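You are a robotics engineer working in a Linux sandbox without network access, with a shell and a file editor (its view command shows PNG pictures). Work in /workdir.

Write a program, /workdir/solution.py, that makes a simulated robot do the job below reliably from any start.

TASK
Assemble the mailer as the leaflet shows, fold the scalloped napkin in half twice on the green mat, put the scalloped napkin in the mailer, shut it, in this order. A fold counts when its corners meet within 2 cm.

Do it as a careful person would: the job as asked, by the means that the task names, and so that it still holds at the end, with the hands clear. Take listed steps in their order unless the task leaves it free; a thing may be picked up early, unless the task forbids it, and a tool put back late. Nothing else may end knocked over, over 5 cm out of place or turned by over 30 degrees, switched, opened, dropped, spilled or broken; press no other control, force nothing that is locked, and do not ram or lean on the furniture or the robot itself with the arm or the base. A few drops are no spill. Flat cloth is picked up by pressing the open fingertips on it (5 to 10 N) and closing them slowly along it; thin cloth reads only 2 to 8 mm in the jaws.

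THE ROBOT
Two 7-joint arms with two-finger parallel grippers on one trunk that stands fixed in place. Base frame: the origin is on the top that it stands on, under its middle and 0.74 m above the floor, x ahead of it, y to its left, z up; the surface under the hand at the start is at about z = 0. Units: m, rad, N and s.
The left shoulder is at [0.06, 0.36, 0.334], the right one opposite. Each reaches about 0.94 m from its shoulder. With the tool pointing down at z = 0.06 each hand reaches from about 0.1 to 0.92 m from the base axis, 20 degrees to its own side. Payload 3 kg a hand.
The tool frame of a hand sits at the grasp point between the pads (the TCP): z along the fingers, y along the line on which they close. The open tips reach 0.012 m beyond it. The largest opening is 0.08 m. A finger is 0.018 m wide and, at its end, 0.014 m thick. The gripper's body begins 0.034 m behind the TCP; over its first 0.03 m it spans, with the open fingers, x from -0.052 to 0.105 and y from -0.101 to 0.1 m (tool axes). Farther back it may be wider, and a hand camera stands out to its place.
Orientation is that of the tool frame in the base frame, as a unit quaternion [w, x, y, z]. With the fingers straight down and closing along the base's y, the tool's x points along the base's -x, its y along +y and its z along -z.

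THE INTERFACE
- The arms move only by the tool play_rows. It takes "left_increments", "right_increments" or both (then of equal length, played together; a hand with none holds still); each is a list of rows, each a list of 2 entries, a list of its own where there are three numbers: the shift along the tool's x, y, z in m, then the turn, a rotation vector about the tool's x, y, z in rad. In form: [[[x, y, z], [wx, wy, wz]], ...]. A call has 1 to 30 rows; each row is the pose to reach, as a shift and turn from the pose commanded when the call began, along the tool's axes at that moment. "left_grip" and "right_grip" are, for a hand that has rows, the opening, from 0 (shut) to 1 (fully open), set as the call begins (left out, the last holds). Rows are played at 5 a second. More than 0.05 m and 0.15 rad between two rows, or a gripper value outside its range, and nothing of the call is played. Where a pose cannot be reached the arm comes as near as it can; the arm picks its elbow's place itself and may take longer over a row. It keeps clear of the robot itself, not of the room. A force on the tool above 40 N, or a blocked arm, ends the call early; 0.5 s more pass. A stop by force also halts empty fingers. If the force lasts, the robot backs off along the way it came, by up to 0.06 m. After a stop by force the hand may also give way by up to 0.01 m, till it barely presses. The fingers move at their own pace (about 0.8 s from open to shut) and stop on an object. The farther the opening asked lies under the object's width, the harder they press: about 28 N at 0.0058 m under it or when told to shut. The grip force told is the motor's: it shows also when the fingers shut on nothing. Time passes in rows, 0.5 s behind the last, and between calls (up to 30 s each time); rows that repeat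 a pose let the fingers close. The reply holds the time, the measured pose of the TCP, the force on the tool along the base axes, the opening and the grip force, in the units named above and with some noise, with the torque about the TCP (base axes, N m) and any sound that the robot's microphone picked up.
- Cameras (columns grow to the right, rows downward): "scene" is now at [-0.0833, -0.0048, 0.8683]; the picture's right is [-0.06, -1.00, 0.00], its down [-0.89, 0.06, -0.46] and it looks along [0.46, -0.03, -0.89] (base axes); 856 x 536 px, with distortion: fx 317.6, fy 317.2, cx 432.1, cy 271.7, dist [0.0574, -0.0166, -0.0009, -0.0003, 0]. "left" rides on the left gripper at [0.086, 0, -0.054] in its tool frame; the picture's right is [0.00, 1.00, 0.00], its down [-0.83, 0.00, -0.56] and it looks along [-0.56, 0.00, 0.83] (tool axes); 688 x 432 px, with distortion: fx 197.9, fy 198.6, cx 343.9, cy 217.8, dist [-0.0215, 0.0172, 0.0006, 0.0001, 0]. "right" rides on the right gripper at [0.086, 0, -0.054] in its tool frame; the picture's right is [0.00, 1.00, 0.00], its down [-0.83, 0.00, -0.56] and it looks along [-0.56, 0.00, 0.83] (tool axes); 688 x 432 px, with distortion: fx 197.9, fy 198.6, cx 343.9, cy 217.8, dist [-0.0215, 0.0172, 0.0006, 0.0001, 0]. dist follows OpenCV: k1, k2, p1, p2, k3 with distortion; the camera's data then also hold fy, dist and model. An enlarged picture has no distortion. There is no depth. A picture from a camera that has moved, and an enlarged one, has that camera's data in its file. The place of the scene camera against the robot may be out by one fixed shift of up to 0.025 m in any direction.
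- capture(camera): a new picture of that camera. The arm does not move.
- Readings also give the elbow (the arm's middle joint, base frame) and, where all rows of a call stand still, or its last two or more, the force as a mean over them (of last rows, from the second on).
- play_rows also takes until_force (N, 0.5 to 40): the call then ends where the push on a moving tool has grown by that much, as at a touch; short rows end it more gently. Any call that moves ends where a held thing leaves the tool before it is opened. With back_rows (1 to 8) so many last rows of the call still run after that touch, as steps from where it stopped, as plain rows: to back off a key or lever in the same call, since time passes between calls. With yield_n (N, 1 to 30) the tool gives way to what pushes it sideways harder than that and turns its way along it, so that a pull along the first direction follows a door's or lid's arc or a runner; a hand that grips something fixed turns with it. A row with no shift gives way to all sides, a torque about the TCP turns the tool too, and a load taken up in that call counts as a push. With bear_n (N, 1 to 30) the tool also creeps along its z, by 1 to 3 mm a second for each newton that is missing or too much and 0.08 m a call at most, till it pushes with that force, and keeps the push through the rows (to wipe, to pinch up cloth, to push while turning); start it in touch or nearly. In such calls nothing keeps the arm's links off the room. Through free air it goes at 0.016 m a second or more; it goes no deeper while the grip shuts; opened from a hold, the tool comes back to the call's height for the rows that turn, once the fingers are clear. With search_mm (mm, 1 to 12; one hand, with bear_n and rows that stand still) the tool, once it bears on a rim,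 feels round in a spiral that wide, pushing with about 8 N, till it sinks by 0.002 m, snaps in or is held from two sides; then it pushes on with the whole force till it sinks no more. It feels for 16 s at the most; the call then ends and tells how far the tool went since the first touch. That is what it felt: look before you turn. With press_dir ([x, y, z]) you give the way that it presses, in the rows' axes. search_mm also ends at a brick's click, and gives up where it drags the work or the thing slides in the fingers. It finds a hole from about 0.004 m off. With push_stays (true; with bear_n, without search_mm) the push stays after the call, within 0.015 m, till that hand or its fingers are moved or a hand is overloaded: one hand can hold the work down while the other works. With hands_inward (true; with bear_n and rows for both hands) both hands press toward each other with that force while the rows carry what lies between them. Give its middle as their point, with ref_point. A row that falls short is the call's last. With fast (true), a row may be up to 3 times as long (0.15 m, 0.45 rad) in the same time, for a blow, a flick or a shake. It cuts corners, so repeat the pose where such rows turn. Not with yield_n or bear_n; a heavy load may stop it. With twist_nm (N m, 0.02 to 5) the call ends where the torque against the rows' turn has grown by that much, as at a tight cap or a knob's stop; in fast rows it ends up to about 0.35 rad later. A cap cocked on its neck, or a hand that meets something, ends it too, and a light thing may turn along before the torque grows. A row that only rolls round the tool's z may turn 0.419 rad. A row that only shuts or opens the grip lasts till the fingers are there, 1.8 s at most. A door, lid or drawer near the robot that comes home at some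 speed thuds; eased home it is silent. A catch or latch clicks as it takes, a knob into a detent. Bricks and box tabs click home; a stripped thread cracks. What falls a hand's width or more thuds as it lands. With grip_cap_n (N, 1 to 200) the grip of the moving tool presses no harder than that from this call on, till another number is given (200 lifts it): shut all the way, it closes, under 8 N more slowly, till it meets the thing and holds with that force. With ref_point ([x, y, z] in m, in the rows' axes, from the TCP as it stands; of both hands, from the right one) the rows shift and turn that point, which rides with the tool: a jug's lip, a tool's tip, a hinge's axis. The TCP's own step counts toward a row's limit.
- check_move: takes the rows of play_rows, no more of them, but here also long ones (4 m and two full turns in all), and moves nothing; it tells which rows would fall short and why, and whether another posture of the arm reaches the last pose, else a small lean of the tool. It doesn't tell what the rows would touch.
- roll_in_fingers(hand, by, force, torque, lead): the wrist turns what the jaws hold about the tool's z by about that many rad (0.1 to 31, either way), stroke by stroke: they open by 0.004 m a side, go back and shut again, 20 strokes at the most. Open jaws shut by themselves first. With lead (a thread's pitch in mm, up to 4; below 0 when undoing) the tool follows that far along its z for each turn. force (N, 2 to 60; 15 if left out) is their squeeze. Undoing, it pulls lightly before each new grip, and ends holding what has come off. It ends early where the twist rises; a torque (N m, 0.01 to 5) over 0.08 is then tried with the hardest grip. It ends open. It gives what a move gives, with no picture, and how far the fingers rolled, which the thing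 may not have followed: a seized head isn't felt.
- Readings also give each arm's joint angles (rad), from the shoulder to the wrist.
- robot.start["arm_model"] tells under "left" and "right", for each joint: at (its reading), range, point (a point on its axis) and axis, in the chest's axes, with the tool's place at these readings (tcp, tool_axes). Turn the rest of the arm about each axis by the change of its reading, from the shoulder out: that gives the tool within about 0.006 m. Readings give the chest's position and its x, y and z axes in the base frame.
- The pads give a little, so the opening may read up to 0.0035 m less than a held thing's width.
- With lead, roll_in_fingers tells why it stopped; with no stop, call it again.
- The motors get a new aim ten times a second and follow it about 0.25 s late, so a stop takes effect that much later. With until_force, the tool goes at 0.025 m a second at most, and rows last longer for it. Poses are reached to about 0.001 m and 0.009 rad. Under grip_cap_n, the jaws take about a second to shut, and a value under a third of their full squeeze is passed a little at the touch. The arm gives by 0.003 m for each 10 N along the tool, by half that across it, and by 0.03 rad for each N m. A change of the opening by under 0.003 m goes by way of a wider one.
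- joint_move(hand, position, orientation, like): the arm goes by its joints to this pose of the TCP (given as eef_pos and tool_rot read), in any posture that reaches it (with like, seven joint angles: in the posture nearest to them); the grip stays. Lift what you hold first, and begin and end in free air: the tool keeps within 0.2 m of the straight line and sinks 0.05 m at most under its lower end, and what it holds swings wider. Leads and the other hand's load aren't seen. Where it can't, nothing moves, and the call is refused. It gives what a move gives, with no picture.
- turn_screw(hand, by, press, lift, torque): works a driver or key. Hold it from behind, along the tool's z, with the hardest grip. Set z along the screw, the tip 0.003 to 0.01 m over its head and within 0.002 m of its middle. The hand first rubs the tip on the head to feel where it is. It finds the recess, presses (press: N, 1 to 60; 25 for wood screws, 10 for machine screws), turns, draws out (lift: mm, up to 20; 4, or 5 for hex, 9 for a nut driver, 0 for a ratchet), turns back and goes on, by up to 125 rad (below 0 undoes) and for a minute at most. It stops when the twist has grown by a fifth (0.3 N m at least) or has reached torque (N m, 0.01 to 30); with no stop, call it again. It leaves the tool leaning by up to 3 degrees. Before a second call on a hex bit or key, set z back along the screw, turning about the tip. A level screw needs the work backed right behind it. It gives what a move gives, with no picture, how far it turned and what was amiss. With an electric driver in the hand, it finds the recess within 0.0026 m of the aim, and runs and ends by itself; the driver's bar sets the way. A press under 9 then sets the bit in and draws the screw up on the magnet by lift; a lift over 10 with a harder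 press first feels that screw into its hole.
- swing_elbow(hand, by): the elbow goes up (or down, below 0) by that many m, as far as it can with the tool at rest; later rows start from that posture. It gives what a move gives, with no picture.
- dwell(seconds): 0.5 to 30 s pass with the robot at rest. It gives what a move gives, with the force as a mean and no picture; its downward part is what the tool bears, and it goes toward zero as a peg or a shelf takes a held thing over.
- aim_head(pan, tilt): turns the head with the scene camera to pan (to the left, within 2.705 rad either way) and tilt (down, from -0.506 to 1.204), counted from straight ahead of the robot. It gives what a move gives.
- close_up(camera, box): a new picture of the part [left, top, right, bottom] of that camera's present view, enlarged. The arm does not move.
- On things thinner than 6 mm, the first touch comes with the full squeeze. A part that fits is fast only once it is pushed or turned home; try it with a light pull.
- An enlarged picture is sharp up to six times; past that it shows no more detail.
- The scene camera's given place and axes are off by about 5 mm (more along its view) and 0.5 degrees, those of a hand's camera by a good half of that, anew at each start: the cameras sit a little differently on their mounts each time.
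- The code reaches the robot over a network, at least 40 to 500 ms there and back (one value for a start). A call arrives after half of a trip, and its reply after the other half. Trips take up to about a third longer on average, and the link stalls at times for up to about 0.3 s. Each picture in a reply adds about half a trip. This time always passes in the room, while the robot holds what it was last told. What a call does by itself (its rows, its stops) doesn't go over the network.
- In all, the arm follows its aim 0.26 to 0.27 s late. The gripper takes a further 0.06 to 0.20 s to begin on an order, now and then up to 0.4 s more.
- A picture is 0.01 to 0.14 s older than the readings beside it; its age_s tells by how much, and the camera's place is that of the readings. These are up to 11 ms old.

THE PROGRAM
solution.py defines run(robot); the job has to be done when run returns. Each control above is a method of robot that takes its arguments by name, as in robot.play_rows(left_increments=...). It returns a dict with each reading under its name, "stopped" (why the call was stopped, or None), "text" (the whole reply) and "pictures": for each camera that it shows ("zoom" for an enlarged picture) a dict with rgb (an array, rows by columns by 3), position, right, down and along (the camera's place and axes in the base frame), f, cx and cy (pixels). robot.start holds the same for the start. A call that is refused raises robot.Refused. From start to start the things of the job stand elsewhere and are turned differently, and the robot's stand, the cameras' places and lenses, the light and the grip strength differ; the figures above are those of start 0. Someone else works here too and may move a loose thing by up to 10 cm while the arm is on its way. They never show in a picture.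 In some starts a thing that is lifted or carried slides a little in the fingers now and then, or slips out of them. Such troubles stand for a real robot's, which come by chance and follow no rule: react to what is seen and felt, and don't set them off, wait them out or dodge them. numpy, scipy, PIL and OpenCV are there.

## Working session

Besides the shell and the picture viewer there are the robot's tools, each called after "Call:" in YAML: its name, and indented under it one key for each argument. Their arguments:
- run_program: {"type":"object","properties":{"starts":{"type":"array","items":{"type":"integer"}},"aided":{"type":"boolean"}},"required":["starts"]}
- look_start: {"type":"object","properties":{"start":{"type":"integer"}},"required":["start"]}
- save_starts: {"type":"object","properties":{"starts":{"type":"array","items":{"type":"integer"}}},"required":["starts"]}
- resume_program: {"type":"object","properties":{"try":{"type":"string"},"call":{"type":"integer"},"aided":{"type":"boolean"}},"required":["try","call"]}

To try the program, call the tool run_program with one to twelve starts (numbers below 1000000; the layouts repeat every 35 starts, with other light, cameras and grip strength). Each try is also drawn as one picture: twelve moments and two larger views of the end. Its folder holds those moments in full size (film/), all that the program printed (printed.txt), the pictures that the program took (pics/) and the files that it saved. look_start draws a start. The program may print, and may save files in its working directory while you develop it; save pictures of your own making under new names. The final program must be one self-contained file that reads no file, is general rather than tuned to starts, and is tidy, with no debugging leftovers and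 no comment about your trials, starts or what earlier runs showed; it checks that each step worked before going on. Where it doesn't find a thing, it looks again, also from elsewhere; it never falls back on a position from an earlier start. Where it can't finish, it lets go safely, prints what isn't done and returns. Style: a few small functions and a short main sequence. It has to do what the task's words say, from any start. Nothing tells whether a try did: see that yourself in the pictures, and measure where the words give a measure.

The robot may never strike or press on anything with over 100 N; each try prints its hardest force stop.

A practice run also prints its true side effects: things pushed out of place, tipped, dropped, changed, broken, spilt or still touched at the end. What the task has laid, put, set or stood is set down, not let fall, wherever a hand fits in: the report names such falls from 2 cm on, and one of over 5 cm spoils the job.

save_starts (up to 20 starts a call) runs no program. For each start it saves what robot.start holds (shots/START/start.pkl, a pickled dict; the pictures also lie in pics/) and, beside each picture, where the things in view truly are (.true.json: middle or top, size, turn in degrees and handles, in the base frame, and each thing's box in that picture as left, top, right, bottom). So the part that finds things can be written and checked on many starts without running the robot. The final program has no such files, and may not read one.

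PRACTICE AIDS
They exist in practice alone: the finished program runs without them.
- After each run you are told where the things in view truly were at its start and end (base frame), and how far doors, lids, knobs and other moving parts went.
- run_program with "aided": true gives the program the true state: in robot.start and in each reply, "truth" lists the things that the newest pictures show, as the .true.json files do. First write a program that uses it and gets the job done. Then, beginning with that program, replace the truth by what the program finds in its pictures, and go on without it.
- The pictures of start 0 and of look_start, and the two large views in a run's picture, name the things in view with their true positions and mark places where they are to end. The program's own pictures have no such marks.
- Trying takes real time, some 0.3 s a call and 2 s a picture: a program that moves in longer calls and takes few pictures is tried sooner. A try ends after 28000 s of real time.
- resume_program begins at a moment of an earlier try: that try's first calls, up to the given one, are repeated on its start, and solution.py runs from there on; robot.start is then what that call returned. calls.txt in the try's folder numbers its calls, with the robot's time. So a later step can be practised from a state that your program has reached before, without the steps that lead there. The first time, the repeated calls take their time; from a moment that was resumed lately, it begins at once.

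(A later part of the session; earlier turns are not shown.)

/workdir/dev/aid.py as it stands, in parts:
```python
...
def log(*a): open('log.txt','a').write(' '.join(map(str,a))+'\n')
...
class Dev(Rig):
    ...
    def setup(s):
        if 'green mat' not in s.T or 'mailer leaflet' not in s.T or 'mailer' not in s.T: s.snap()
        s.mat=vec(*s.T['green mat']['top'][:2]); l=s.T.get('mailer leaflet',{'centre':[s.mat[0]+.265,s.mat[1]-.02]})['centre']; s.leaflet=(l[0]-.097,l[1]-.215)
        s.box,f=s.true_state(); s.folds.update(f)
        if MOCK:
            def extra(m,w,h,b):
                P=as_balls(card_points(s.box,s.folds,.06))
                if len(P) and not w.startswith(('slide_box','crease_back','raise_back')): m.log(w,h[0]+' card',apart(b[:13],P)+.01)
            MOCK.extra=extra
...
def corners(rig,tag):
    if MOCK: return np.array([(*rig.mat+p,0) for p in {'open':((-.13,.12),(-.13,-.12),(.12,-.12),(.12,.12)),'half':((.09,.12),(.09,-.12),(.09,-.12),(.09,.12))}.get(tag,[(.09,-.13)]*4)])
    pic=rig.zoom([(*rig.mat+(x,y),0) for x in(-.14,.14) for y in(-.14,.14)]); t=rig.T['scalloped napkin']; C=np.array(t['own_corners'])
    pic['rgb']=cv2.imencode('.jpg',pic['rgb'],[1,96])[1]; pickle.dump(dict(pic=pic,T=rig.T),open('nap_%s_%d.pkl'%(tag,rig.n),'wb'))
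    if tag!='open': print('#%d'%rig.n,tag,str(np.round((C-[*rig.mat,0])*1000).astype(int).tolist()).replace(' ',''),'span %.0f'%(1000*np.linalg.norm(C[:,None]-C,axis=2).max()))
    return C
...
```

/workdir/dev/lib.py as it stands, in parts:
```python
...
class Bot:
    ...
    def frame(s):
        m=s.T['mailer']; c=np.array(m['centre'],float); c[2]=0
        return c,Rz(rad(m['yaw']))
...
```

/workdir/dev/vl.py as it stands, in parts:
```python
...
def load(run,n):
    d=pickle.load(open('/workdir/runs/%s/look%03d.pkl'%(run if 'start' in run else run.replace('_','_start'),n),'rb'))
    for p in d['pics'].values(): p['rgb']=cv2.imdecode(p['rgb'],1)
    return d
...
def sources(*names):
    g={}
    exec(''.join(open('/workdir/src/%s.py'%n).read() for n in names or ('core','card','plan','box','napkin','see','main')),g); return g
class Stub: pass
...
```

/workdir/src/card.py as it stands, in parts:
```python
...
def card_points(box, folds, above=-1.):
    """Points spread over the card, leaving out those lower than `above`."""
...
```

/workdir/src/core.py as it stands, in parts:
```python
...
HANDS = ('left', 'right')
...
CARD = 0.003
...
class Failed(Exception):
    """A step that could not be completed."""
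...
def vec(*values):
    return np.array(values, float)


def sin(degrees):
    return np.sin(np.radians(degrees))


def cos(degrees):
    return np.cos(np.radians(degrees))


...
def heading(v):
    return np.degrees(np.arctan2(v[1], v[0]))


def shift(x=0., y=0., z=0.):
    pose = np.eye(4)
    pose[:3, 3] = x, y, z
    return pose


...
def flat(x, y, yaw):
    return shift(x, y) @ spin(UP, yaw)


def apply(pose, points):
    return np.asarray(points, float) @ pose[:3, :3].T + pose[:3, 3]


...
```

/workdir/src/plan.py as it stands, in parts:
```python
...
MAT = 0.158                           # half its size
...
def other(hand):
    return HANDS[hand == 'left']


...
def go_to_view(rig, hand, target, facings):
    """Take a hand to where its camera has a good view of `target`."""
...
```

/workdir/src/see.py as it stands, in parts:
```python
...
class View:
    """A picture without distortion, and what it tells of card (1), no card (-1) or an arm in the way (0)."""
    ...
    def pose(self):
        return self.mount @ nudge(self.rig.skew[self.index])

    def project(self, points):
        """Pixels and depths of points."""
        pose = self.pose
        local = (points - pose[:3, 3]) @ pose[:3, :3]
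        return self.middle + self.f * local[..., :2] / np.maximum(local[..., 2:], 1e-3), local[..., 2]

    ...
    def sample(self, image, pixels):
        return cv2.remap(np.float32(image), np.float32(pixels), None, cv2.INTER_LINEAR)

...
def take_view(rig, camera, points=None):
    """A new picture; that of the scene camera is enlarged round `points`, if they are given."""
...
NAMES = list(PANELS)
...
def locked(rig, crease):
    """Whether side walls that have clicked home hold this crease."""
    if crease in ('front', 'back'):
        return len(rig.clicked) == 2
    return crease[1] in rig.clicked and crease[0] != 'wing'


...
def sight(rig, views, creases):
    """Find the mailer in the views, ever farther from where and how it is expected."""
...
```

```bash
cd /workdir && cat dev/nv.py; ls runs/067_start*/ | head -30; ls runs/06[2457]_start*/nap_* | sed 's/.*nap_//; s/_[0-9]*.pkl//' | sort | uniq -c; python3 dev/nv.py 067 half,quarter 6 7 8 0
```

```text
"""nv.py RUN tag,tag [starts]: sheet of napkin pictures"""
import sys; sys.path.insert(0,'/workdir/dev')
from vl import *
ims=[]; tags=sys.argv[2].split(',')
for run in sorted(glob.glob('/workdir/runs/%s_start*'%sys.argv[1]),key=lambda r:int(r.split('start')[-1])):
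    st=run.split('start')[-1]
    if sys.argv[3:] and st not in sys.argv[3:]: continue
    for t in tags:
        for f in sorted(glob.glob(run+'/nap_%s_*.pkl'%t)):
            d=pickle.load(open(f,'rb')); p=d['pic']; im=cv2.imdecode(p['rgb'],1); c=np.array(d['T']['scalloped napkin']['centre'])
            L=(c-p['position'])@np.c_[p['right'],p['down'],p['along']]; u=np.r_[p['cx'],p['cy']]+p['f']*L[:2]/L[2]; h=int(p['f']/L[2]*(.15 if t in('half','open') else .125))
            im=cv2.getRectSubPix(im,(2*h,int(1.7*h)),tuple(map(float,u))); ims.append((np.uint8(255*(im/im.max())**1.1),st+' '+t))
sheet(ims,4,375,319)
runs/067_start0/:
calls.txt
film
film.png
log.txt
nap_half_32.pkl
nap_laid_120.pkl
nap_open_1.pkl
nap_quarter_80.pkl
nap_rel_73.pkl
nap_up_114.pkl
pics
printed.txt
solution.py

runs/067_start1/:
calls.txt
film
film.png
log.txt
nap_half_50.pkl
nap_laid_141.pkl
nap_open_1.pkl
nap_quarter_93.pkl
nap_rel_86.pkl
nap_up_135.pkl
pics
printed.txt
solution.py

      4 fenced
     38 half
     12 held
     16 laid
     40 open
      4 packed
     38 quarter
      8 rel
      1 slid
     11 up
```

View /tmp/a.png

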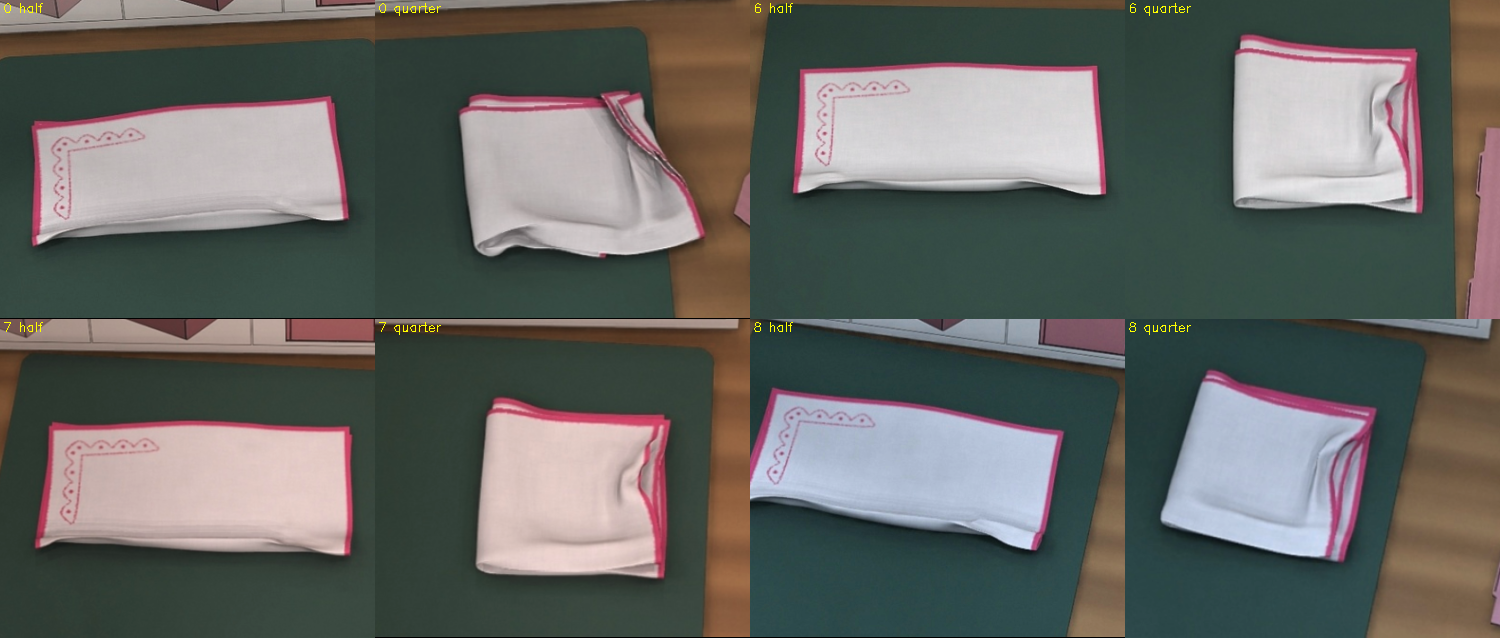

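```bash
cd /workdir && cat dev/vl.py | head -60; cat dev/t.py | head -90; for s in 0 5 6 7 8; do echo == $s; cat runs/067_start$s/printed.txt | cut -c1-260; done
```

```text
"""vision dev helpers"""
import pickle,glob,sys,cv2,numpy as np
def load(run,n):
    d=pickle.load(open('/workdir/runs/%s/look%03d.pkl'%(run if 'start' in run else run.replace('_','_start'),n),'rb'))
    for p in d['pics'].values(): p['rgb']=cv2.imdecode(p['rgb'],1)
    return d
def sheet(ims,cols,w,h=None,path='/tmp/a.png'):
    h=h or int(w*.63); W=np.zeros((h*((len(ims)+cols-1)//cols),w*cols,3),np.uint8)
    for k,(im,label) in enumerate(ims):
        s=min(w/im.shape[1],h/im.shape[0]); im=cv2.resize(im,None,fx=s,fy=s,interpolation=cv2.INTER_AREA)[:h,:w].copy()
        if im.ndim==2: im=np.dstack([im]*3)
        cv2.putText(im,str(label),(3,12),0,.42,(255,255,0),1); W[k//cols*h:k//cols*h+im.shape[0],k%cols*w:k%cols*w+im.shape[1]]=im
    cv2.imwrite(path,W[...,::-1])
def sources(*names):
    g={}
    exec(''.join(open('/workdir/src/%s.py'%n).read() for n in names or ('core','card','plan','box','napkin','see','main')),g); return g
class Stub: pass
def rig_for(g,d,rig=None):
    if rig is None:
        rig=Stub(); rig.arms={h:g['Arm'](d['arm'],h) for h in('left','right')}; rig.skew=np.zeros((3,6)); rig.sure=g['camera_doubt']()
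    rig.now=d['now']; rig.mat=d['mat']; rig.holder=d['holder']; return rig
def draw(g,view,box,folds,reach=.003):
    im=np.uint8(255*(view.rgb/255).clip(0,1)**.75); im[~view.free]=im[~view.free]//4*3+np.uint8([0,0,50])
    P,pan,sl,off,noise,ag=g['find_edges'](view,g['panel_poses'](box,folds),reach); u=view.project(P)[0]; off=off/noise
    for p,o,a in zip(u,off,ag): cv2.circle(im,np.int32(p*8),12,(255,0,0) if np.isnan(o) else (255,255,0) if abs(o)>2 else (0,200,255) if a else (0,255,0),-1,cv2.LINE_AA,3)
    return im
def calibrated(g,run,upto=9):
    rig=None
    for n in range(1,upto+1):
        d=load(run,n); rig=rig_for(g,d,rig); rig.clicked=set(); views=[g['View'](rig,c,p) for c,p in d['pics'].items()]; box,fo=d['truth']; rig.box,rig.folds=d['guess']
        if n==1: b=g['search_place'](views[:1],box,rig.folds,.04,4); rig.skew[0,:3]=(box-b)[:3,3]@views[0].pose[:3,:3]
        rig.seen=rig.folds; s=g['sight'](rig,views,[])
        if s.share>.75: rig.skew,rig.sure=s.skew,s.sure
    return rig
"""t.py start... : run solution.py on the mock"""
import sys,io,contextlib; sys.path[:0]=['/workdir','/workdir/dev']
import solution,mock
for st in [a for a in sys.argv[1:] if a!='-v']:
    r=mock.Mock(int(st)); solution.MOCK=r
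    o=io.StringIO()
    try:
        with contextlib.redirect_stdout(o): solution.run(r)
    finally: print(*[l for l in o.getvalue().split('\n') if l and l[0]!='#' and 'None []' not in l and (l[0]!='=' or '-v' in sys.argv)],sep='\n')
    print(st,r.mat[:2],'%.0fs %d calls'%(r.t,r.calls),r.maxbear); last=None
    for (c,k),v in list(r.trace.items())[:40]:
        key=v.split()[1:4]
        if key!=last: print(v)
        last=key
== 0
variant (34, 0, 1, (110, 44, 0)) right
F4 T0.04 t0.1 s w1.6 | F5 T0.03 t0.0 s w1.8 | 
#32 half [[95,124,4],[96,-121,4],[102,-118,5],[89,126,5]] span 247
F6 T0.24 t-0.5 w8.5 | F6 T0.04 t-1.3 w3.9 | 
#73 rel [[88,-65,7],[97,-107,4],[102,-119,5],[89,-70,11]] span 56
#80 quarter [[88,-123,30],[97,-108,4],[102,-121,4],[80,-133,33]] span 42
F4 T0.18 t0.0 w0.1 | F5 T0.17 t-0.3 w1.8 | 
#114 up [[113,-102,47],[58,-124,66],[57,-65,4],[87,-131,5]] span 86
#120 laid [[121,-132,4],[70,-110,11],[56,-64,4],[88,-130,4]] span 94
stops #13 gather:9 #20 gather:9
== 5
variant (34, 1.3, 0, (120, 30, -1)) left
F6 T-0.01 t0.0 w1.5 | S s w0.0 | S s w0.1 | S s s2 w0.3 | S s w0.2 | 
FAILED pinch
stops #21 touch:3 #22 touch:3 #23 gather:9 #30 touch:3 #31 touch:3 #32 gather:9 #40 touch:3 #41 touch:3 #42 gather:9 #43 gather:12 #50 touch:3 #51 touch:3 #52 gather:9
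== 6
variant (42, 1.1, 0, (110, 44, 0)) right
F4 T0.07 t0.1 w1.9 | F5 T-0.03 t-0.0 w1.4 | 
#31 half [[93,127,4],[101,-117,4],[102,-117,5],[94,127,5]] span 244
F6 T0.16 t-1.1 w2.6 | 
#53 rel [[91,-130,11],[101,-131,4],[103,-135,5],[98,-136,11]] span 14
#60 quarter [[91,-133,8],[101,-131,4],[103,-136,5],[98,-136,8]] span 13
F5 T0.12 t0.0 w7.1 | 
#79 up [[100,-136,68],[99,-119,34],[99,-120,38],[105,-136,58]] span 38
#85 laid [[99,-128,10],[102,-125,4],[107,-145,4],[106,-135,10]] span 21
stops
== 7
variant (42, 1.1, 0, (116, 30, 0)) left
F4 T0.04 t0.0 w1.6 | F5 T0.07 t0.2 w1.5 | 
#32 half [[93,125,4],[96,-120,4],[103,-118,5],[88,126,5]] span 246
F21 T0.38 t-1.0 w2.7 | 
#51 rel [[94,-124,10],[97,-128,4],[103,-127,5],[97,-131,11]] span 11
#58 quarter [[95,-125,8],[97,-128,4],[103,-127,5],[97,-132,7]] span 9
F6 T0.16 t0.0 w1.8 | 
#75 up [[100,-142,57],[101,-82,36],[88,-91,4],[75,-115,4]] span 75
#81 laid [[103,-130,12],[96,-82,4],[84,-91,4],[73,-113,4]] span 49
stops
== 8
variant (42, 1.1, 0, (120, 30, -1)) left
F4 T-0.05 t-0.1 w1.7 | S s s2 w1.4 | 
#34 half [[93,124,4],[98,-120,4],[96,-122,5],[91,122,5]] span 246
F6 T0.16 t-1.2 s27 s13 w2.8 | 
#56 rel [[85,-129,11],[98,-129,4],[97,-134,5],[88,-133,9]] span 15
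#63 quarter [[85,-135,11],[98,-129,4],[97,-134,5],[88,-134,7]] span 16
F5 T0.07 t-0.3 w2.7 | 
#81 up [[91,-145,55],[94,-115,40],[95,-116,38],[94,-145,51]] span 34
#87 laid [[95,-148,14],[92,-132,4],[101,-149,4],[98,-147,13]] span 19
stops #21 touch:3 #22 touch:3 #23 gather:9 #24 gather:12 #41 touch:3 #47 gather:6 #49 gather:6
```

```bash
cd /workdir && cat > dev/nc.py <<'EOF'
import sys; sys.path.insert(0,'/workdir/dev')
from vl import *
g=sources(); np.set_printoptions(precision=2,suppress=True,linewidth=200)
rows=[]
for f in sorted(glob.glob('runs/06[2457]_start*/nap_open_*.pkl'))[::3]:
    d=pickle.load(open(f,'rb')); p=d['pic']; im=np.float32(cv2.imdecode(p['rgb'],1)); im=cv2.GaussianBlur(im,(0,0),.7)
    r,gr,b=np.moveaxis(np.log(im+4),2,0); pink=r-1.8*gr+.8*b
    mat=pink<-.2; white=(abs(pink)<.15)&(gr>np.median(gr[mat])+.6); hem=pink>.7; wood=(r-b>.32)&(pink<.15)&~mat
    print(f[5:17],im.shape[:2],*['%s p%.2f l%.2f rb%.2f'%(n,np.median(pink[m]),np.median(gr[m]),np.median((r-b)[m])) for n,m in(('mat',mat),('white',white),('hem',hem),('wood',wood)) if m.any()],'white l 2%%: %.2f'%np.percentile(gr[white],2))
EOF
python3 dev/nc.py; grep -h -A12 "close_side" runs/062_start*/log.txt | grep -E "ro=|lo=" | cut -c1-120 | tail -30; cat dev/ve.py
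```

```text
062_start12/ (537, 856) mat p-0.37 l4.47 rb-0.20 white p0.02 l5.39 rb0.00 hem p0.94 l4.55 rb0.40 wood p0.01 l4.74 rb0.55 white l 2%: 5.10
062_start8/n (537, 856) mat p-0.39 l4.05 rb-0.40 white p0.01 l4.99 rb-0.15 hem p0.93 l4.15 rb0.25 wood p-0.00 l4.36 rb0.40 white l 2%: 4.68
064_start10/ (537, 856) mat p-0.38 l4.24 rb-0.19 white p0.00 l5.19 rb0.00 hem p0.92 l4.34 rb0.42 wood p-0.02 l4.50 rb0.55 white l 2%: 4.89
064_start3/n (537, 856) mat p-0.36 l4.12 rb-0.13 white p0.03 l5.09 rb0.08 hem p0.95 l4.24 rb0.50 wood p0.01 l4.37 rb0.63 white l 2%: 4.77
064_start6/n (537, 856) mat p-0.35 l4.21 rb-0.21 white p0.01 l5.22 rb-0.01 hem p0.97 l4.32 rb0.42 wood p-0.00 l4.43 rb0.52 white l 2%: 5.07
064_start9/n (537, 856) mat p-0.35 l4.11 rb-0.22 white p0.02 l5.10 rb-0.02 hem p0.94 l4.24 rb0.40 wood p0.02 l4.37 rb0.53 white l 2%: 4.77
065_start10/ (537, 856) mat p-0.38 l4.24 rb-0.19 white p0.00 l5.19 rb0.00 hem p0.92 l4.34 rb0.42 wood p-0.02 l4.50 rb0.55 white l 2%: 4.89
065_start3/n (537, 856) mat p-0.36 l4.12 rb-0.13 white p0.03 l5.09 rb0.08 hem p0.95 l4.24 rb0.50 wood p0.01 l4.37 rb0.63 white l 2%: 4.77
065_start6/n (537, 856) mat p-0.35 l4.21 rb-0.21 white p0.01 l5.22 rb-0.01 hem p0.97 l4.32 rb0.41 wood p-0.00 l4.43 rb0.52 white l 2%: 5.07
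065_start9/n (537, 856) mat p-0.35 l4.11 rb-0.22 white p0.02 l5.10 rb-0.02 hem p0.94 l4.24 rb0.40 wood p0.02 l4.37 rb0.53 white l 2%: 4.77
067_start10/ (537, 856) mat p-0.38 l4.24 rb-0.19 white p0.00 l5.19 rb0.00 hem p0.93 l4.34 rb0.42 wood p-0.02 l4.50 rb0.55 white l 2%: 4.89
067_start3/n (537, 856) mat p-0.36 l4.12 rb-0.13 white p0.03 l5.09 rb0.08 hem p0.95 l4.24 rb0.50 wood p0.01 l4.37 rb0.63 white l 2%: 4.77
067_start6/n (537, 856) mat p-0.35 l4.21 rb-0.21 white p0.01 l5.22 rb-0.01 hem p0.97 l4.32 rb0.42 wood p-0.00 l4.43 rb0.52 white l 2%: 5.07
067_start9/n (537, 856) mat p-0.35 l4.11 rb-0.22 white p0.02 l5.10 rb-0.02 hem p0.94 l4.24 rb0.40 wood p0.02 l4.37 rb0.53 white l 2%: 4.77
#363 555s close_side:21  M=(490,-343,8,260,4) ro=9 rt=8 ri=7 L[-1,6,0] w2.5 R[0,-7,2] w0.1 
#364 558s close_side:22  M=(490,-347,2,260,0) ro=15 rt=11 ri=10 L[0,11,11] w2.4 R[0,-6,1] w0.1 
#365 562s close_side:23  M=(491,-348,2,260,0) ro=46 L[0,4,9] w2.4 R[0,-2,0] w0.1 
#366 564s close_side:24  rf=89 ro=83 rt=7 ri=6 L[2,3,8] w2.4 R[-1,-2,1] w50.3 
#367 567s close_side:25  M=(491,-348,2,261,0) rf=107 rb=107 ro=92 rt=50 ri=12 L[2,3,10] w2.4 R[0,-4,1] w49.9 
#369 570s close_side:27  F=86 B=86 rf=92 rb=92 ro=90 rt=92 ri=32 L[2,2,8] w2.5 R[1,0,5] w35.9 
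#370 571s close_side:29  M=(490,-350,2,260,0) rf=90 rb=89 ro=88 rt=94 ri=37 L[2,-2,8] w2.4 R[0,5,3] w37.0 
#371 573s close_side:30  M=(489,-351,2,260,0) ro=90 ri=65 L[2,-3,8] w2.4 R[0,-1,3] w15.2 
#372 574s close_side:32  ro=88 rt=89 ri=52 L[0,-4,7] w2.4 R[1,3,4] w27.5 
#374 578s close_side:30  M=(489,-350,2,260,0) ro=90 rt=70 ri=110 L[-2,1,8] w2.4 R[0,-5,5] w9.3 
#253 436s close_side:20  M=(428,-331,20,280,8) F=80 ro=5 
#254 438s close_side:21  M=(428,-336,12,281,6) ro=2 lo=6 lt=8 li=7 L[0,9,2] w0.2 R[0,-8,-2] w2.4 
#255 441s close_side:22  M=(428,-332,2,280,0) F=85 lo=16 lt=10 li=9 L[0,4,1] w0.2 R[-1,-7,8] w2.4 
#256 445s close_side:23  M=(428,-331,2,280,0) lo=46 L[0,3,2] w0.2 R[-1,-4,7] w2.4 
#257 447s close_side:24  lo=84 lt=6 li=5 L[1,1,-1] w49.8 R[-2,-5,8] w2.4 
#258 450s close_side:25  M=(429,-332,2,280,0) B=69 lf=147 lb=111 lo=94 lt=45 li=12 L[0,4,1] w49.4 R[0,-6,6] w2.4 
#260 453s close_side:27  M=(429,-331,2,280,0) B=86 lf=102 lb=110 lo=91 lt=80 li=16 L[-2,12,27] w34.2 R[3,-4,6] w2.4 
#261 454s close_side:29  M=(429,-331,3,280,1) F=88 lf=94 lb=92 lo=86 lt=83 li=41 L[2,-1,11] w36.5 R[5,-2,10] w2.8 
#262 456s close_side:30  M=(428,-329,2,280,0) F=86 lf=90 lb=90 lo=90 lt=95 li=62 L[-1,1,8] w13.5 R[0,1,9] w2.7 
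#263 458s close_side:32  M=(428,-330,2,280,0) lo=86 lt=84 li=47 L[0,-1,3] w26.6 R[-1,0,8] w2.7 
#264 460s close_side:29  M=(428,-329,2,280,0) lo=89 lt=92 li=67 L[-1,-4,-1] w27.6 R[0,1,8] w2.7 
#301 519s close_side:22  M=(430,-148,2,280,0) ro=20 rt=9 ri=8 L[-2,3,8] w2.5 R[1,-4,-1] w0.0 
#302 524s close_side:23  M=(431,-148,2,281,0) ro=47 L[0,1,6] w2.5 R[0,-3,2] w0.0 
#303 526s close_side:24  M=(430,-148,2,281,0) rb=89 ro=85 rt=6 ri=5 L[-2,2,5] w2.5 R[1,-1,-1] w50.2 
#304 528s close_side:25  M=(431,-147,2,281,0) rf=107 rb=108 ro=92 rt=51 ri=12 L[-1,2,5] w2.5 R[0,-3,2] w49.9 
#305 530s close_side:26  rf=93 rb=91 ro=90 rt=70 L[0,2,6] w2.5 R[-1,1,5] w50.5 
#307 533s close_side:29  M=(431,-151,2,280,0) rf=89 rb=89 ro=87 rt=93 ri=35 L[3,-4,2] w2.5 R[-1,6,3] w36.6 
#308 535s close_side:30  M=(430,-150,2,280,0) rf=91 rb=91 ro=90 ri=64 L[1,-1,6] w2.5 R[0,1,2] w14.4 
#309 536s close_side:32  rf=89 rb=89 ro=87 rt=88 ri=53 L[0,-4,6] w2.5 R[-1,3,3] w27.2 
#311 540s close_side:30  M=(430,-148,2,280,0) ro=90 rt=70 ri=110 L[-1,4,4] w2.5 R[3,-10,3] w9.0 
"""vision evaluation on saved looks: ve.py run...  [-v] [-d n,n] [-move|-fail|-early]"""
import sys,time; sys.path.insert(0,'/workdir/dev')
from vl import *
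g=sources(); globals().update(g); np.set_printoptions(precision=1,suppress=True,linewidth=200)
def short(k): return k[0].upper() if isinstance(k,str) else 'rl'[k[1]<0]+k[0][0]
args=sys.argv[1:]; show=[int(x) for x in args[args.index('-d')+1].split(',')] if '-d' in args else []; ims=[]; rnd=np.random.default_rng(1)
for run in [a for a in args if '_' in a]:
    rig=None; E=[]; T=0; N=len(glob.glob('/workdir/runs/%s/look*.pkl'%run.replace('_','_start'))); last=None
    for n in range(1,N+1):
        d=load(run,n); rig=rig_for(g,d,rig); t=time.time(); views=[View(rig,c,p) for c,p in d['pics'].items()]
        box,fo=d['truth']; rig.box,rig.folds=d['guess'][0],dict(d['guess'][1]); rig.seen=last or dict(rig.folds); last={**rig.folds,**fo}
        rig.clicked={k for k in(1,-1) if last[('inner',k)]>95}; rig.folds.update({(a,k):v for k in rig.clicked for a,v in(('outer',89.5),('top',79),('inner',100))})
        if (run,n)==('062_24',28): rig.folds.update({'front':52,('outer',-1):50,('top',-1):45})
        if n>6 and '-move' in args and not d['holder']: rig.box=shift(*rnd.uniform(-.07,.07,2))@rig.box@spin(UP,rnd.uniform(-15,15))
        if n>6 and '-fail' in args and n<N:
            nx=load(run,n+1)['guess'][1]; rig.seen=dict(rig.folds); rig.folds.update({k:v for k,v in nx.items() if abs(v-last[k])>15 and k[0] not in('outer','top','inner')})
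        if n>6 and '-early' in args: rig.folds.update({k:v for k,v in rig.seen.items() if not locked(rig,k)})
        if n==1:
            b=search_place(views[:1],box,rig.folds,.04,4); rig.skew[0,:3]=(box-b)[:3,3]@views[0].pose[:3,:3]
        ch=[k for k in NAMES[1:] if abs(rig.folds[k]-rig.seen[k])>8 and not locked(rig,k)]
        s=sight(rig,views,ch); T+=time.time()-t
        if s.share>.8: rig.skew,rig.sure=s.skew,s.sure
        e=np.linalg.inv(box)@s.box; bad={short(k):(round(v),round(s.folds[k]),int(s.found[k]),int(s.missed[k])) for k,v in fo.items() if abs(s.folds[k]-v)>(8 if k[0] not in('top','inner') else 30) or k in ch and (s.found[k]<5 or s.found[k]<s.missed[k])}
        E.append((*e[:2,3]*1000,heading(e[:,0])))
        if '-v' in args or n>5 and(bad or np.hypot(*E[-1][:2])>3 or abs(E[-1][2])>1 or s.share<.72 or s.doubt>.0015):
            print(n,d['where'][:5],d['step'][:10],e[:2,3]*1000,'%.1f'%E[-1][2],'doubt %.1f share %.2f'%(1000*s.doubt,s.share),str(bad).replace(' ','').replace("'",''))
        if n in show: rig.skew,k=s.skew,rig.skew; ims+=[(draw(g,v,s.box,s.folds),n) for v in views]; rig.skew=k
    E=np.array(E[5:]); print('==',run,'rms',np.sqrt((E**2).mean(0)),'%.2fs/look'%(T/n))
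if ims: sheet(ims,3,520,380)
```

```bash
cd /workdir && cat >> src/see.py <<'EOF'


def take_views(rig):
    """Pictures of the mailer from all cameras that have it in view."""
    points = card_points(rig.box, rig.folds)
    views = [take_view(rig, 'scene', points)]
    for hand in HANDS:
        x, y, z = ((points - apply(rig.aim[hand], (0.086, 0, -0.054))) @ rig.aim[hand][:3, :3]).T
        ahead, down = 0.83 * z - 0.56 * x, -0.56 * z - 0.83 * x
        if ((abs(y) < 1.7 * ahead) & (down > -ahead) & (down < 0.3 * ahead) & (ahead < 0.7)).any():
            views.append(take_view(rig, hand))
    return views


def look(rig, creases=(), elsewhere=True):
    """Find where the mailer is and how it is folded, with a special eye on `creases` and those just folded."""
    if isinstance(rig, Rehearsal):
        return
    creases = [name for name in NAMES[1:]
               if name in creases or abs(rig.folds[name] - rig.seen[name]) > 8 and not locked(rig, name)]
    views = take_views(rig)
    seen = sight(rig, views, creases)
    hand = other(rig.holder[0]) if rig.holder else 'right'
    for facings in ((260, 240, 280, 180), (110, 130, 90, 150))[:2 * elsewhere]:
        unseen = [name for name in creases if seen.found[name] < 4 and name[0] not in ('top', 'inner')]
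        if seen.share > 0.6 and seen.doubt < 0.002 and not unseen:
            break
        try:
            go_to_view(rig, hand, apply(seen.box if seen.share > 0.4 else rig.box, (0, 0.03, 0)), facings)
        except Failed:
            continue
        views += take_views(rig)
        seen = sight(rig, views, creases)
    if seen.share < 0.4:
        raise Failed('the mailer is not to be seen')
    if seen.share > 0.8:
        rig.skew, rig.sure = seen.skew, seen.sure
    rig.box, rig.seen = seen.box, {**rig.folds, **seen.folds}
    rig.folds = dict(rig.seen)
    if rig.holder:
        held = np.linalg.inv(rig.box) @ rig.aim[rig.holder[0]]
        rig.held = shift(z=rig.held[2, 3] - held[2, 3]) @ held


# ---------------------------------------------------------------- seeing the table and the napkin

def from_above(view, images, middle, half, z, step):
    """The cells of a level square round `middle`, and what each of a view's `images` shows there."""
    span = np.arange(step / 2 - half, half, step)
    cells = np.stack(np.broadcast_arrays(middle[0] + span[:, None], middle[1] + span, z), -1)
    pixels = view.project(cells)[0].clip(-9, 9999)
    return [cells[..., :2]] + [view.sample(image, pixels) for image in images]


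def densest(view, image, side):
    """The middle of the square on the table that holds most of `image`, and how full it is."""
    cells, shown = from_above(view, [image], (0.4, 0), 0.7, CARD, 0.002)
    cover = cv2.blur(shown, (round(side / 0.002),) * 2, borderType=cv2.BORDER_CONSTANT)
    return cells.reshape(-1, 2)[cover.argmax()], cover.max()


def see_table(rig, view):
    """Find the mat, and the right end of the leaflet that stands behind it; tells whether the mat showed."""
    rig.mat, cover = densest(view, view.pink < -0.2, 2 * MAT)
    line = vec(*rig.mat, 0) + [(MAT + 0.032, -by, 0.005) for by in np.arange(0.1, 0.32, 0.002)]
    bare = np.convolve(view.sample(view.wood, view.project(line[None])[0])[0], np.ones(15), 'valid') > 14
    rig.leaflet = rig.mat[0] + MAT + 0.005, line[np.argmax(np.r_[bare[:-1], True]), 1]
    return cover > 0.25


def patch(mask, worth, mend=1):
    """The connected part of `mask` with most `worth`, with gaps up to `mend` cells closed and thin lines left out."""
    for kind, size in ((cv2.MORPH_CLOSE, mend), (cv2.MORPH_OPEN, 5)):
        mask = cv2.morphologyEx(np.uint8(mask), kind, np.ones((size, size)))
    parts = cv2.connectedComponents(mask)[1]
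    return (parts == np.argmax(np.bincount(parts.ravel(), (worth * mask).ravel()))) & (mask > 0)


class Napkin:
    """The napkin as it lies near `middle`; its frame is at its far right corner, with y along its far edge."""

    def __init__(self, view, middle, half, z):
        cells, pink, wood, free = from_above(view, (view.pink, view.wood, view.free), middle, half + 0.1, z, 0.001)
        near = abs(cells - middle).max(2) < half
        white = (abs(pink) < 0.2) & (wood < 0.5) & (free > 0.5) & (cells[..., 0] < middle[0] + half)
        cloth = patch(white | (pink > 0.6), near, 5)
        self.area = cloth.sum() * 1e-6
        self.whole = self.area > 0.005 and free[cv2.dilate(np.uint8(cloth), np.ones((7, 7))) > 0].min() > 0.5
        if not self.whole:
            return
        points, face = cells[cloth], cells[patch(white & cloth, near)]
        yaw = (cv2.minAreaRect(np.float32(1000 * points))[2] + 45) % 90 - 45
        diagonals = np.array([(cos(yaw + by), sin(yaw + by)) for by in (-45, 45)]).T
        corners, top = points[np.argmax(points @ diagonals, 0)], face[np.argmax(face @ diagonals, 0)]
        self.frame = flat(*corners[0], heading(corners[1] - corners[0]) - 90)
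        self.points = (points - corners[0]) @ self.frame[:2, :2]
        self.middle, self.size = points.mean(0), np.ptp(self.points, axis=0)
        self.spread = np.linalg.norm(corners - top, axis=1) - HEM

    def edge(self, side, inset):
        """A frame on its left (`side` 1) or right edge, `inset` from the far one."""
        across = side * self.points[abs(self.points[:, 0] + inset) < 0.01, 1]
        return self.frame @ shift(-inset, side * across.max())
EOF
python3 - <<'EOF'
import re
s=open('/workdir/src/napkin.py').read()
open('/workdir/dev/napkin_old.py','w').write(s)
EOF
cat > dev/ne.py <<'EOF'
"""napkin vision on stored scene zooms"""
import sys; sys.path.insert(0,'/workdir/dev')
from vl import *
g=sources(); g['HEM']=.006; globals().update(g); np.set_printoptions(precision=0,suppress=True,linewidth=200); ims=[]
View.clear_of_arms=lambda s:np.ones(s.rgb.shape[:2],bool)
for run in sorted(glob.glob('runs/%s_start*'%sys.argv[1])):
    rig=Stub(); rig.skew=np.zeros((3,6)); out=run[5:]
    for tag in('open','half','quarter','laid'):
        for f in glob.glob(run+'/nap_%s_*.pkl'%tag):
            d=pickle.load(open(f,'rb')); p=d['pic']; p['rgb']=cv2.imdecode(p['rgb'],1); v=View(rig,'scene',p); mat=vec(*d['T']['green mat']['top'][:2]); C=np.array(d['T']['scalloped napkin']['own_corners'])[:,:2]
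            n=Napkin(v,mat,MAT,.004)
            if tag=='open':
                for k in range(2):
                    e=np.r_[C.mean(0)-n.middle,0]; c=np.r_[mat,0]-v.pose[:3,3]; e+=c*(.245/n.size.mean()-1)*-1; rig.skew[0,:3]+=e@v.pose[:3,:3]; n=Napkin(v,mat,MAT,.004)
                out+=' yaw %.1f/%.1f'%(heading(n.frame[:,0]),heading(C[2]+C[3]-C[0]-C[1])); continue
            if not n.whole: out+=' %s notwhole'%tag; continue
            tr=[np.linalg.norm(C[1]-C[2]),np.linalg.norm(C[0]-C[3])] if tag=='half' else [np.linalg.norm(C[:,None]-C,axis=2).max()]
            out+=' | %s size%s a%.0f yaw%.0f spread%s true%s'%(tag[0],1000*n.size,1e4*n.area,heading(n.frame[:,0]),1000*n.spread,1000*np.array(tr))
            if tag=='half': out+=' e%.0f,%.0f'%(1000*(n.edge(1,.05)[1,3]-C[[0,3],1].max()),1000*(n.edge(-1,.05)[1,3]-C[[1,2],1].min()))
    print(out.replace('.]',']').replace('. ',' ').replace('  ',' '))
EOF
python3 dev/ne.py 067; python3 dev/ne.py 065
```

```text
067_start0 yaw 1.7/1.0 | h size[118 242] a268 yaw2 spread[4 6] true[7 6] e-5,3 | q size[126 160] a162 yaw-3 spread[24 10] true[30] | l size[126 146] a150 yaw13 spread[3 1] true[94]
067_start1 yaw 1.5/1.0 | h size[118 242] a265 yaw1 spread[5 8] true[1 5] e-2,2 | q size[124 129] a126 yaw-6 spread[4 7] true[42] | l size[125 142] a147 yaw8 spread[22 0] true[45]
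067_start10 yaw 1.9/1.0 | h size[120 241] a263 yaw1 spread[3 7] true[5 5] e-4,3 | q size[124 245] a256 yaw4 spread[4 2] true[242]
067_start2 yaw 1.9/1.0 | h size[116 241] a267 yaw-0 spread[5 5] true[1 2] e-3,3 | q size[133 132] a153 yaw-4 spread[15 13] true[16] | l size[131 132] a130 yaw0 spread[ 7 12] true[24]
067_start22 yaw 1.2/1.0 | h size[124 243] a272 yaw3 spread[4 5] true[6 4] e-4,2 | q size[124 245] a265 yaw3 spread[5 2] true[240]
067_start3 yaw 1.0/1.0 | h size[121 243] a271 yaw-0 spread[5 4] true[4 3] e-3,2 | q size[128 136] a148 yaw-8 spread[13 12] true[12] | l size[131 126] a142 yaw7 spread[16 5] true[15]
067_start4 yaw 1.2/1.0 | h size[124 242] a268 yaw-0 spread[4 5] true[1 2] e-3,3 | q size[125 133] a147 yaw-6 spread[8 7] true[13] | l size[131 136] a146 yaw-3 spread[7 8] true[39]
067_start5 yaw 1.5/1.0
067_start6 yaw 1.9/1.0 | h size[122 242] a273 yaw2 spread[4 4] true[1 1] e-4,1 | q size[130 132] a152 yaw-3 spread[12 10] true[12] | l size[121 127] a133 yaw-3 spread[19 7] true[21]
067_start7 yaw 2.2/1.0 | h size[124 243] a270 yaw3 spread[5 7] true[7 5] e-6,3 | q size[132 135] a151 yaw-4 spread[11 10] true[8] | l size[133 118] a130 yaw9 spread[ 3 -1] true[49]
067_start8 yaw 1.2/1.0 | h size[118 245] a265 yaw1 spread[4 6] true[3 3] e-3,1 | q size[125 130] a149 yaw-3 spread[9 5] true[14] | l size[121 132] a135 yaw3 spread[7 6] true[19]
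067_start9 yaw 1.5/1.0 | h size[119 242] a268 yaw2 spread[5 6] true[6 5] e-6,3 | q size[127 246] a261 yaw6 spread[5 3] true[245]
065_start0 yaw 1.7/1.0 | h size[119 243] a269 yaw3 spread[5 5] true[7 6] e-5,3 | q size[123 133] a145 yaw-4 spread[ 6 10] true[26] | l size[128 138] a120 yaw-3 spread[ 3 -1] true[108]
065_start1 yaw 1.5/1.0 | h size[116 244] a268 yaw0 spread[5 7] true[3 3] e-3,3 | q size[131 211] a195 yaw-9 spread[5 5] true[183]
065_start10 yaw 1.9/1.0 | h size[119 241] a264 yaw0 spread[4 4] true[4 1] e-3,3 | q size[117 129] a133 yaw-5 spread[12 10] true[37] | l size[126 127] a135 yaw-5 spread[13 9] true[33]
065_start2 yaw 1.7/1.0 | h size[119 245] a271 yaw0 spread[ 5 10] true[8 7] e-5,3 | q size[135 217] a206 yaw-11 spread[9 5] true[185]
065_start22 yaw 1.2/1.0 | h size[120 245] a275 yaw0 spread[5 5] true[2 3] e-3,0 | q size[133 133] a138 yaw-12 spread[7 1] true[22] | l size[140 132] a130 yaw3 spread[4 3] true[84]
065_start3 yaw 1.0/1.0 | h size[118 244] a267 yaw0 spread[5 5] true[2 2] e-3,2 | q size[127 221] a204 yaw-10 spread[15 4] true[198]
065_start4 yaw 1.2/1.0 | h size[124 242] a270 yaw0 spread[3 4] true[1 2] e-3,3 | q size[139 208] a193 yaw-15 spread[46 4] true[167]
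065_start5 yaw 1.5/1.0 | h size[124 242] a274 yaw-2 spread[4 4] true[4 1] e-1,4 | q size[138 214] a204 yaw-11 spread[36 4] true[193]
065_start6 yaw 1.9/1.0 | h size[123 241] a271 yaw2 spread[3 3] true[4 2] e-4,2 | q size[143 193] a192 yaw-6 spread[10 0] true[163]
065_start7 yaw 2.2/1.0 | h size[123 242] a267 yaw1 spread[5 7] true[1 4] e-4,2 | q size[130 214] a200 yaw-11 spread[20 5] true[182]
065_start8 yaw 1.4/1.0 | h size[119 244] a267 yaw3 spread[4 6] true[7 5] e-5,2 | q size[134 208] a198 yaw-8 spread[4 5] true[171]
065_start9 yaw 1.5/1.0 | h size[124 242] a270 yaw1 spread[4 5] true[1 1] e-4,1 | q size[129 129] a143 yaw-3 spread[5 9] true[7] | l size[124 123] a120 yaw-3 spread[ 5 -2] true[11]
```

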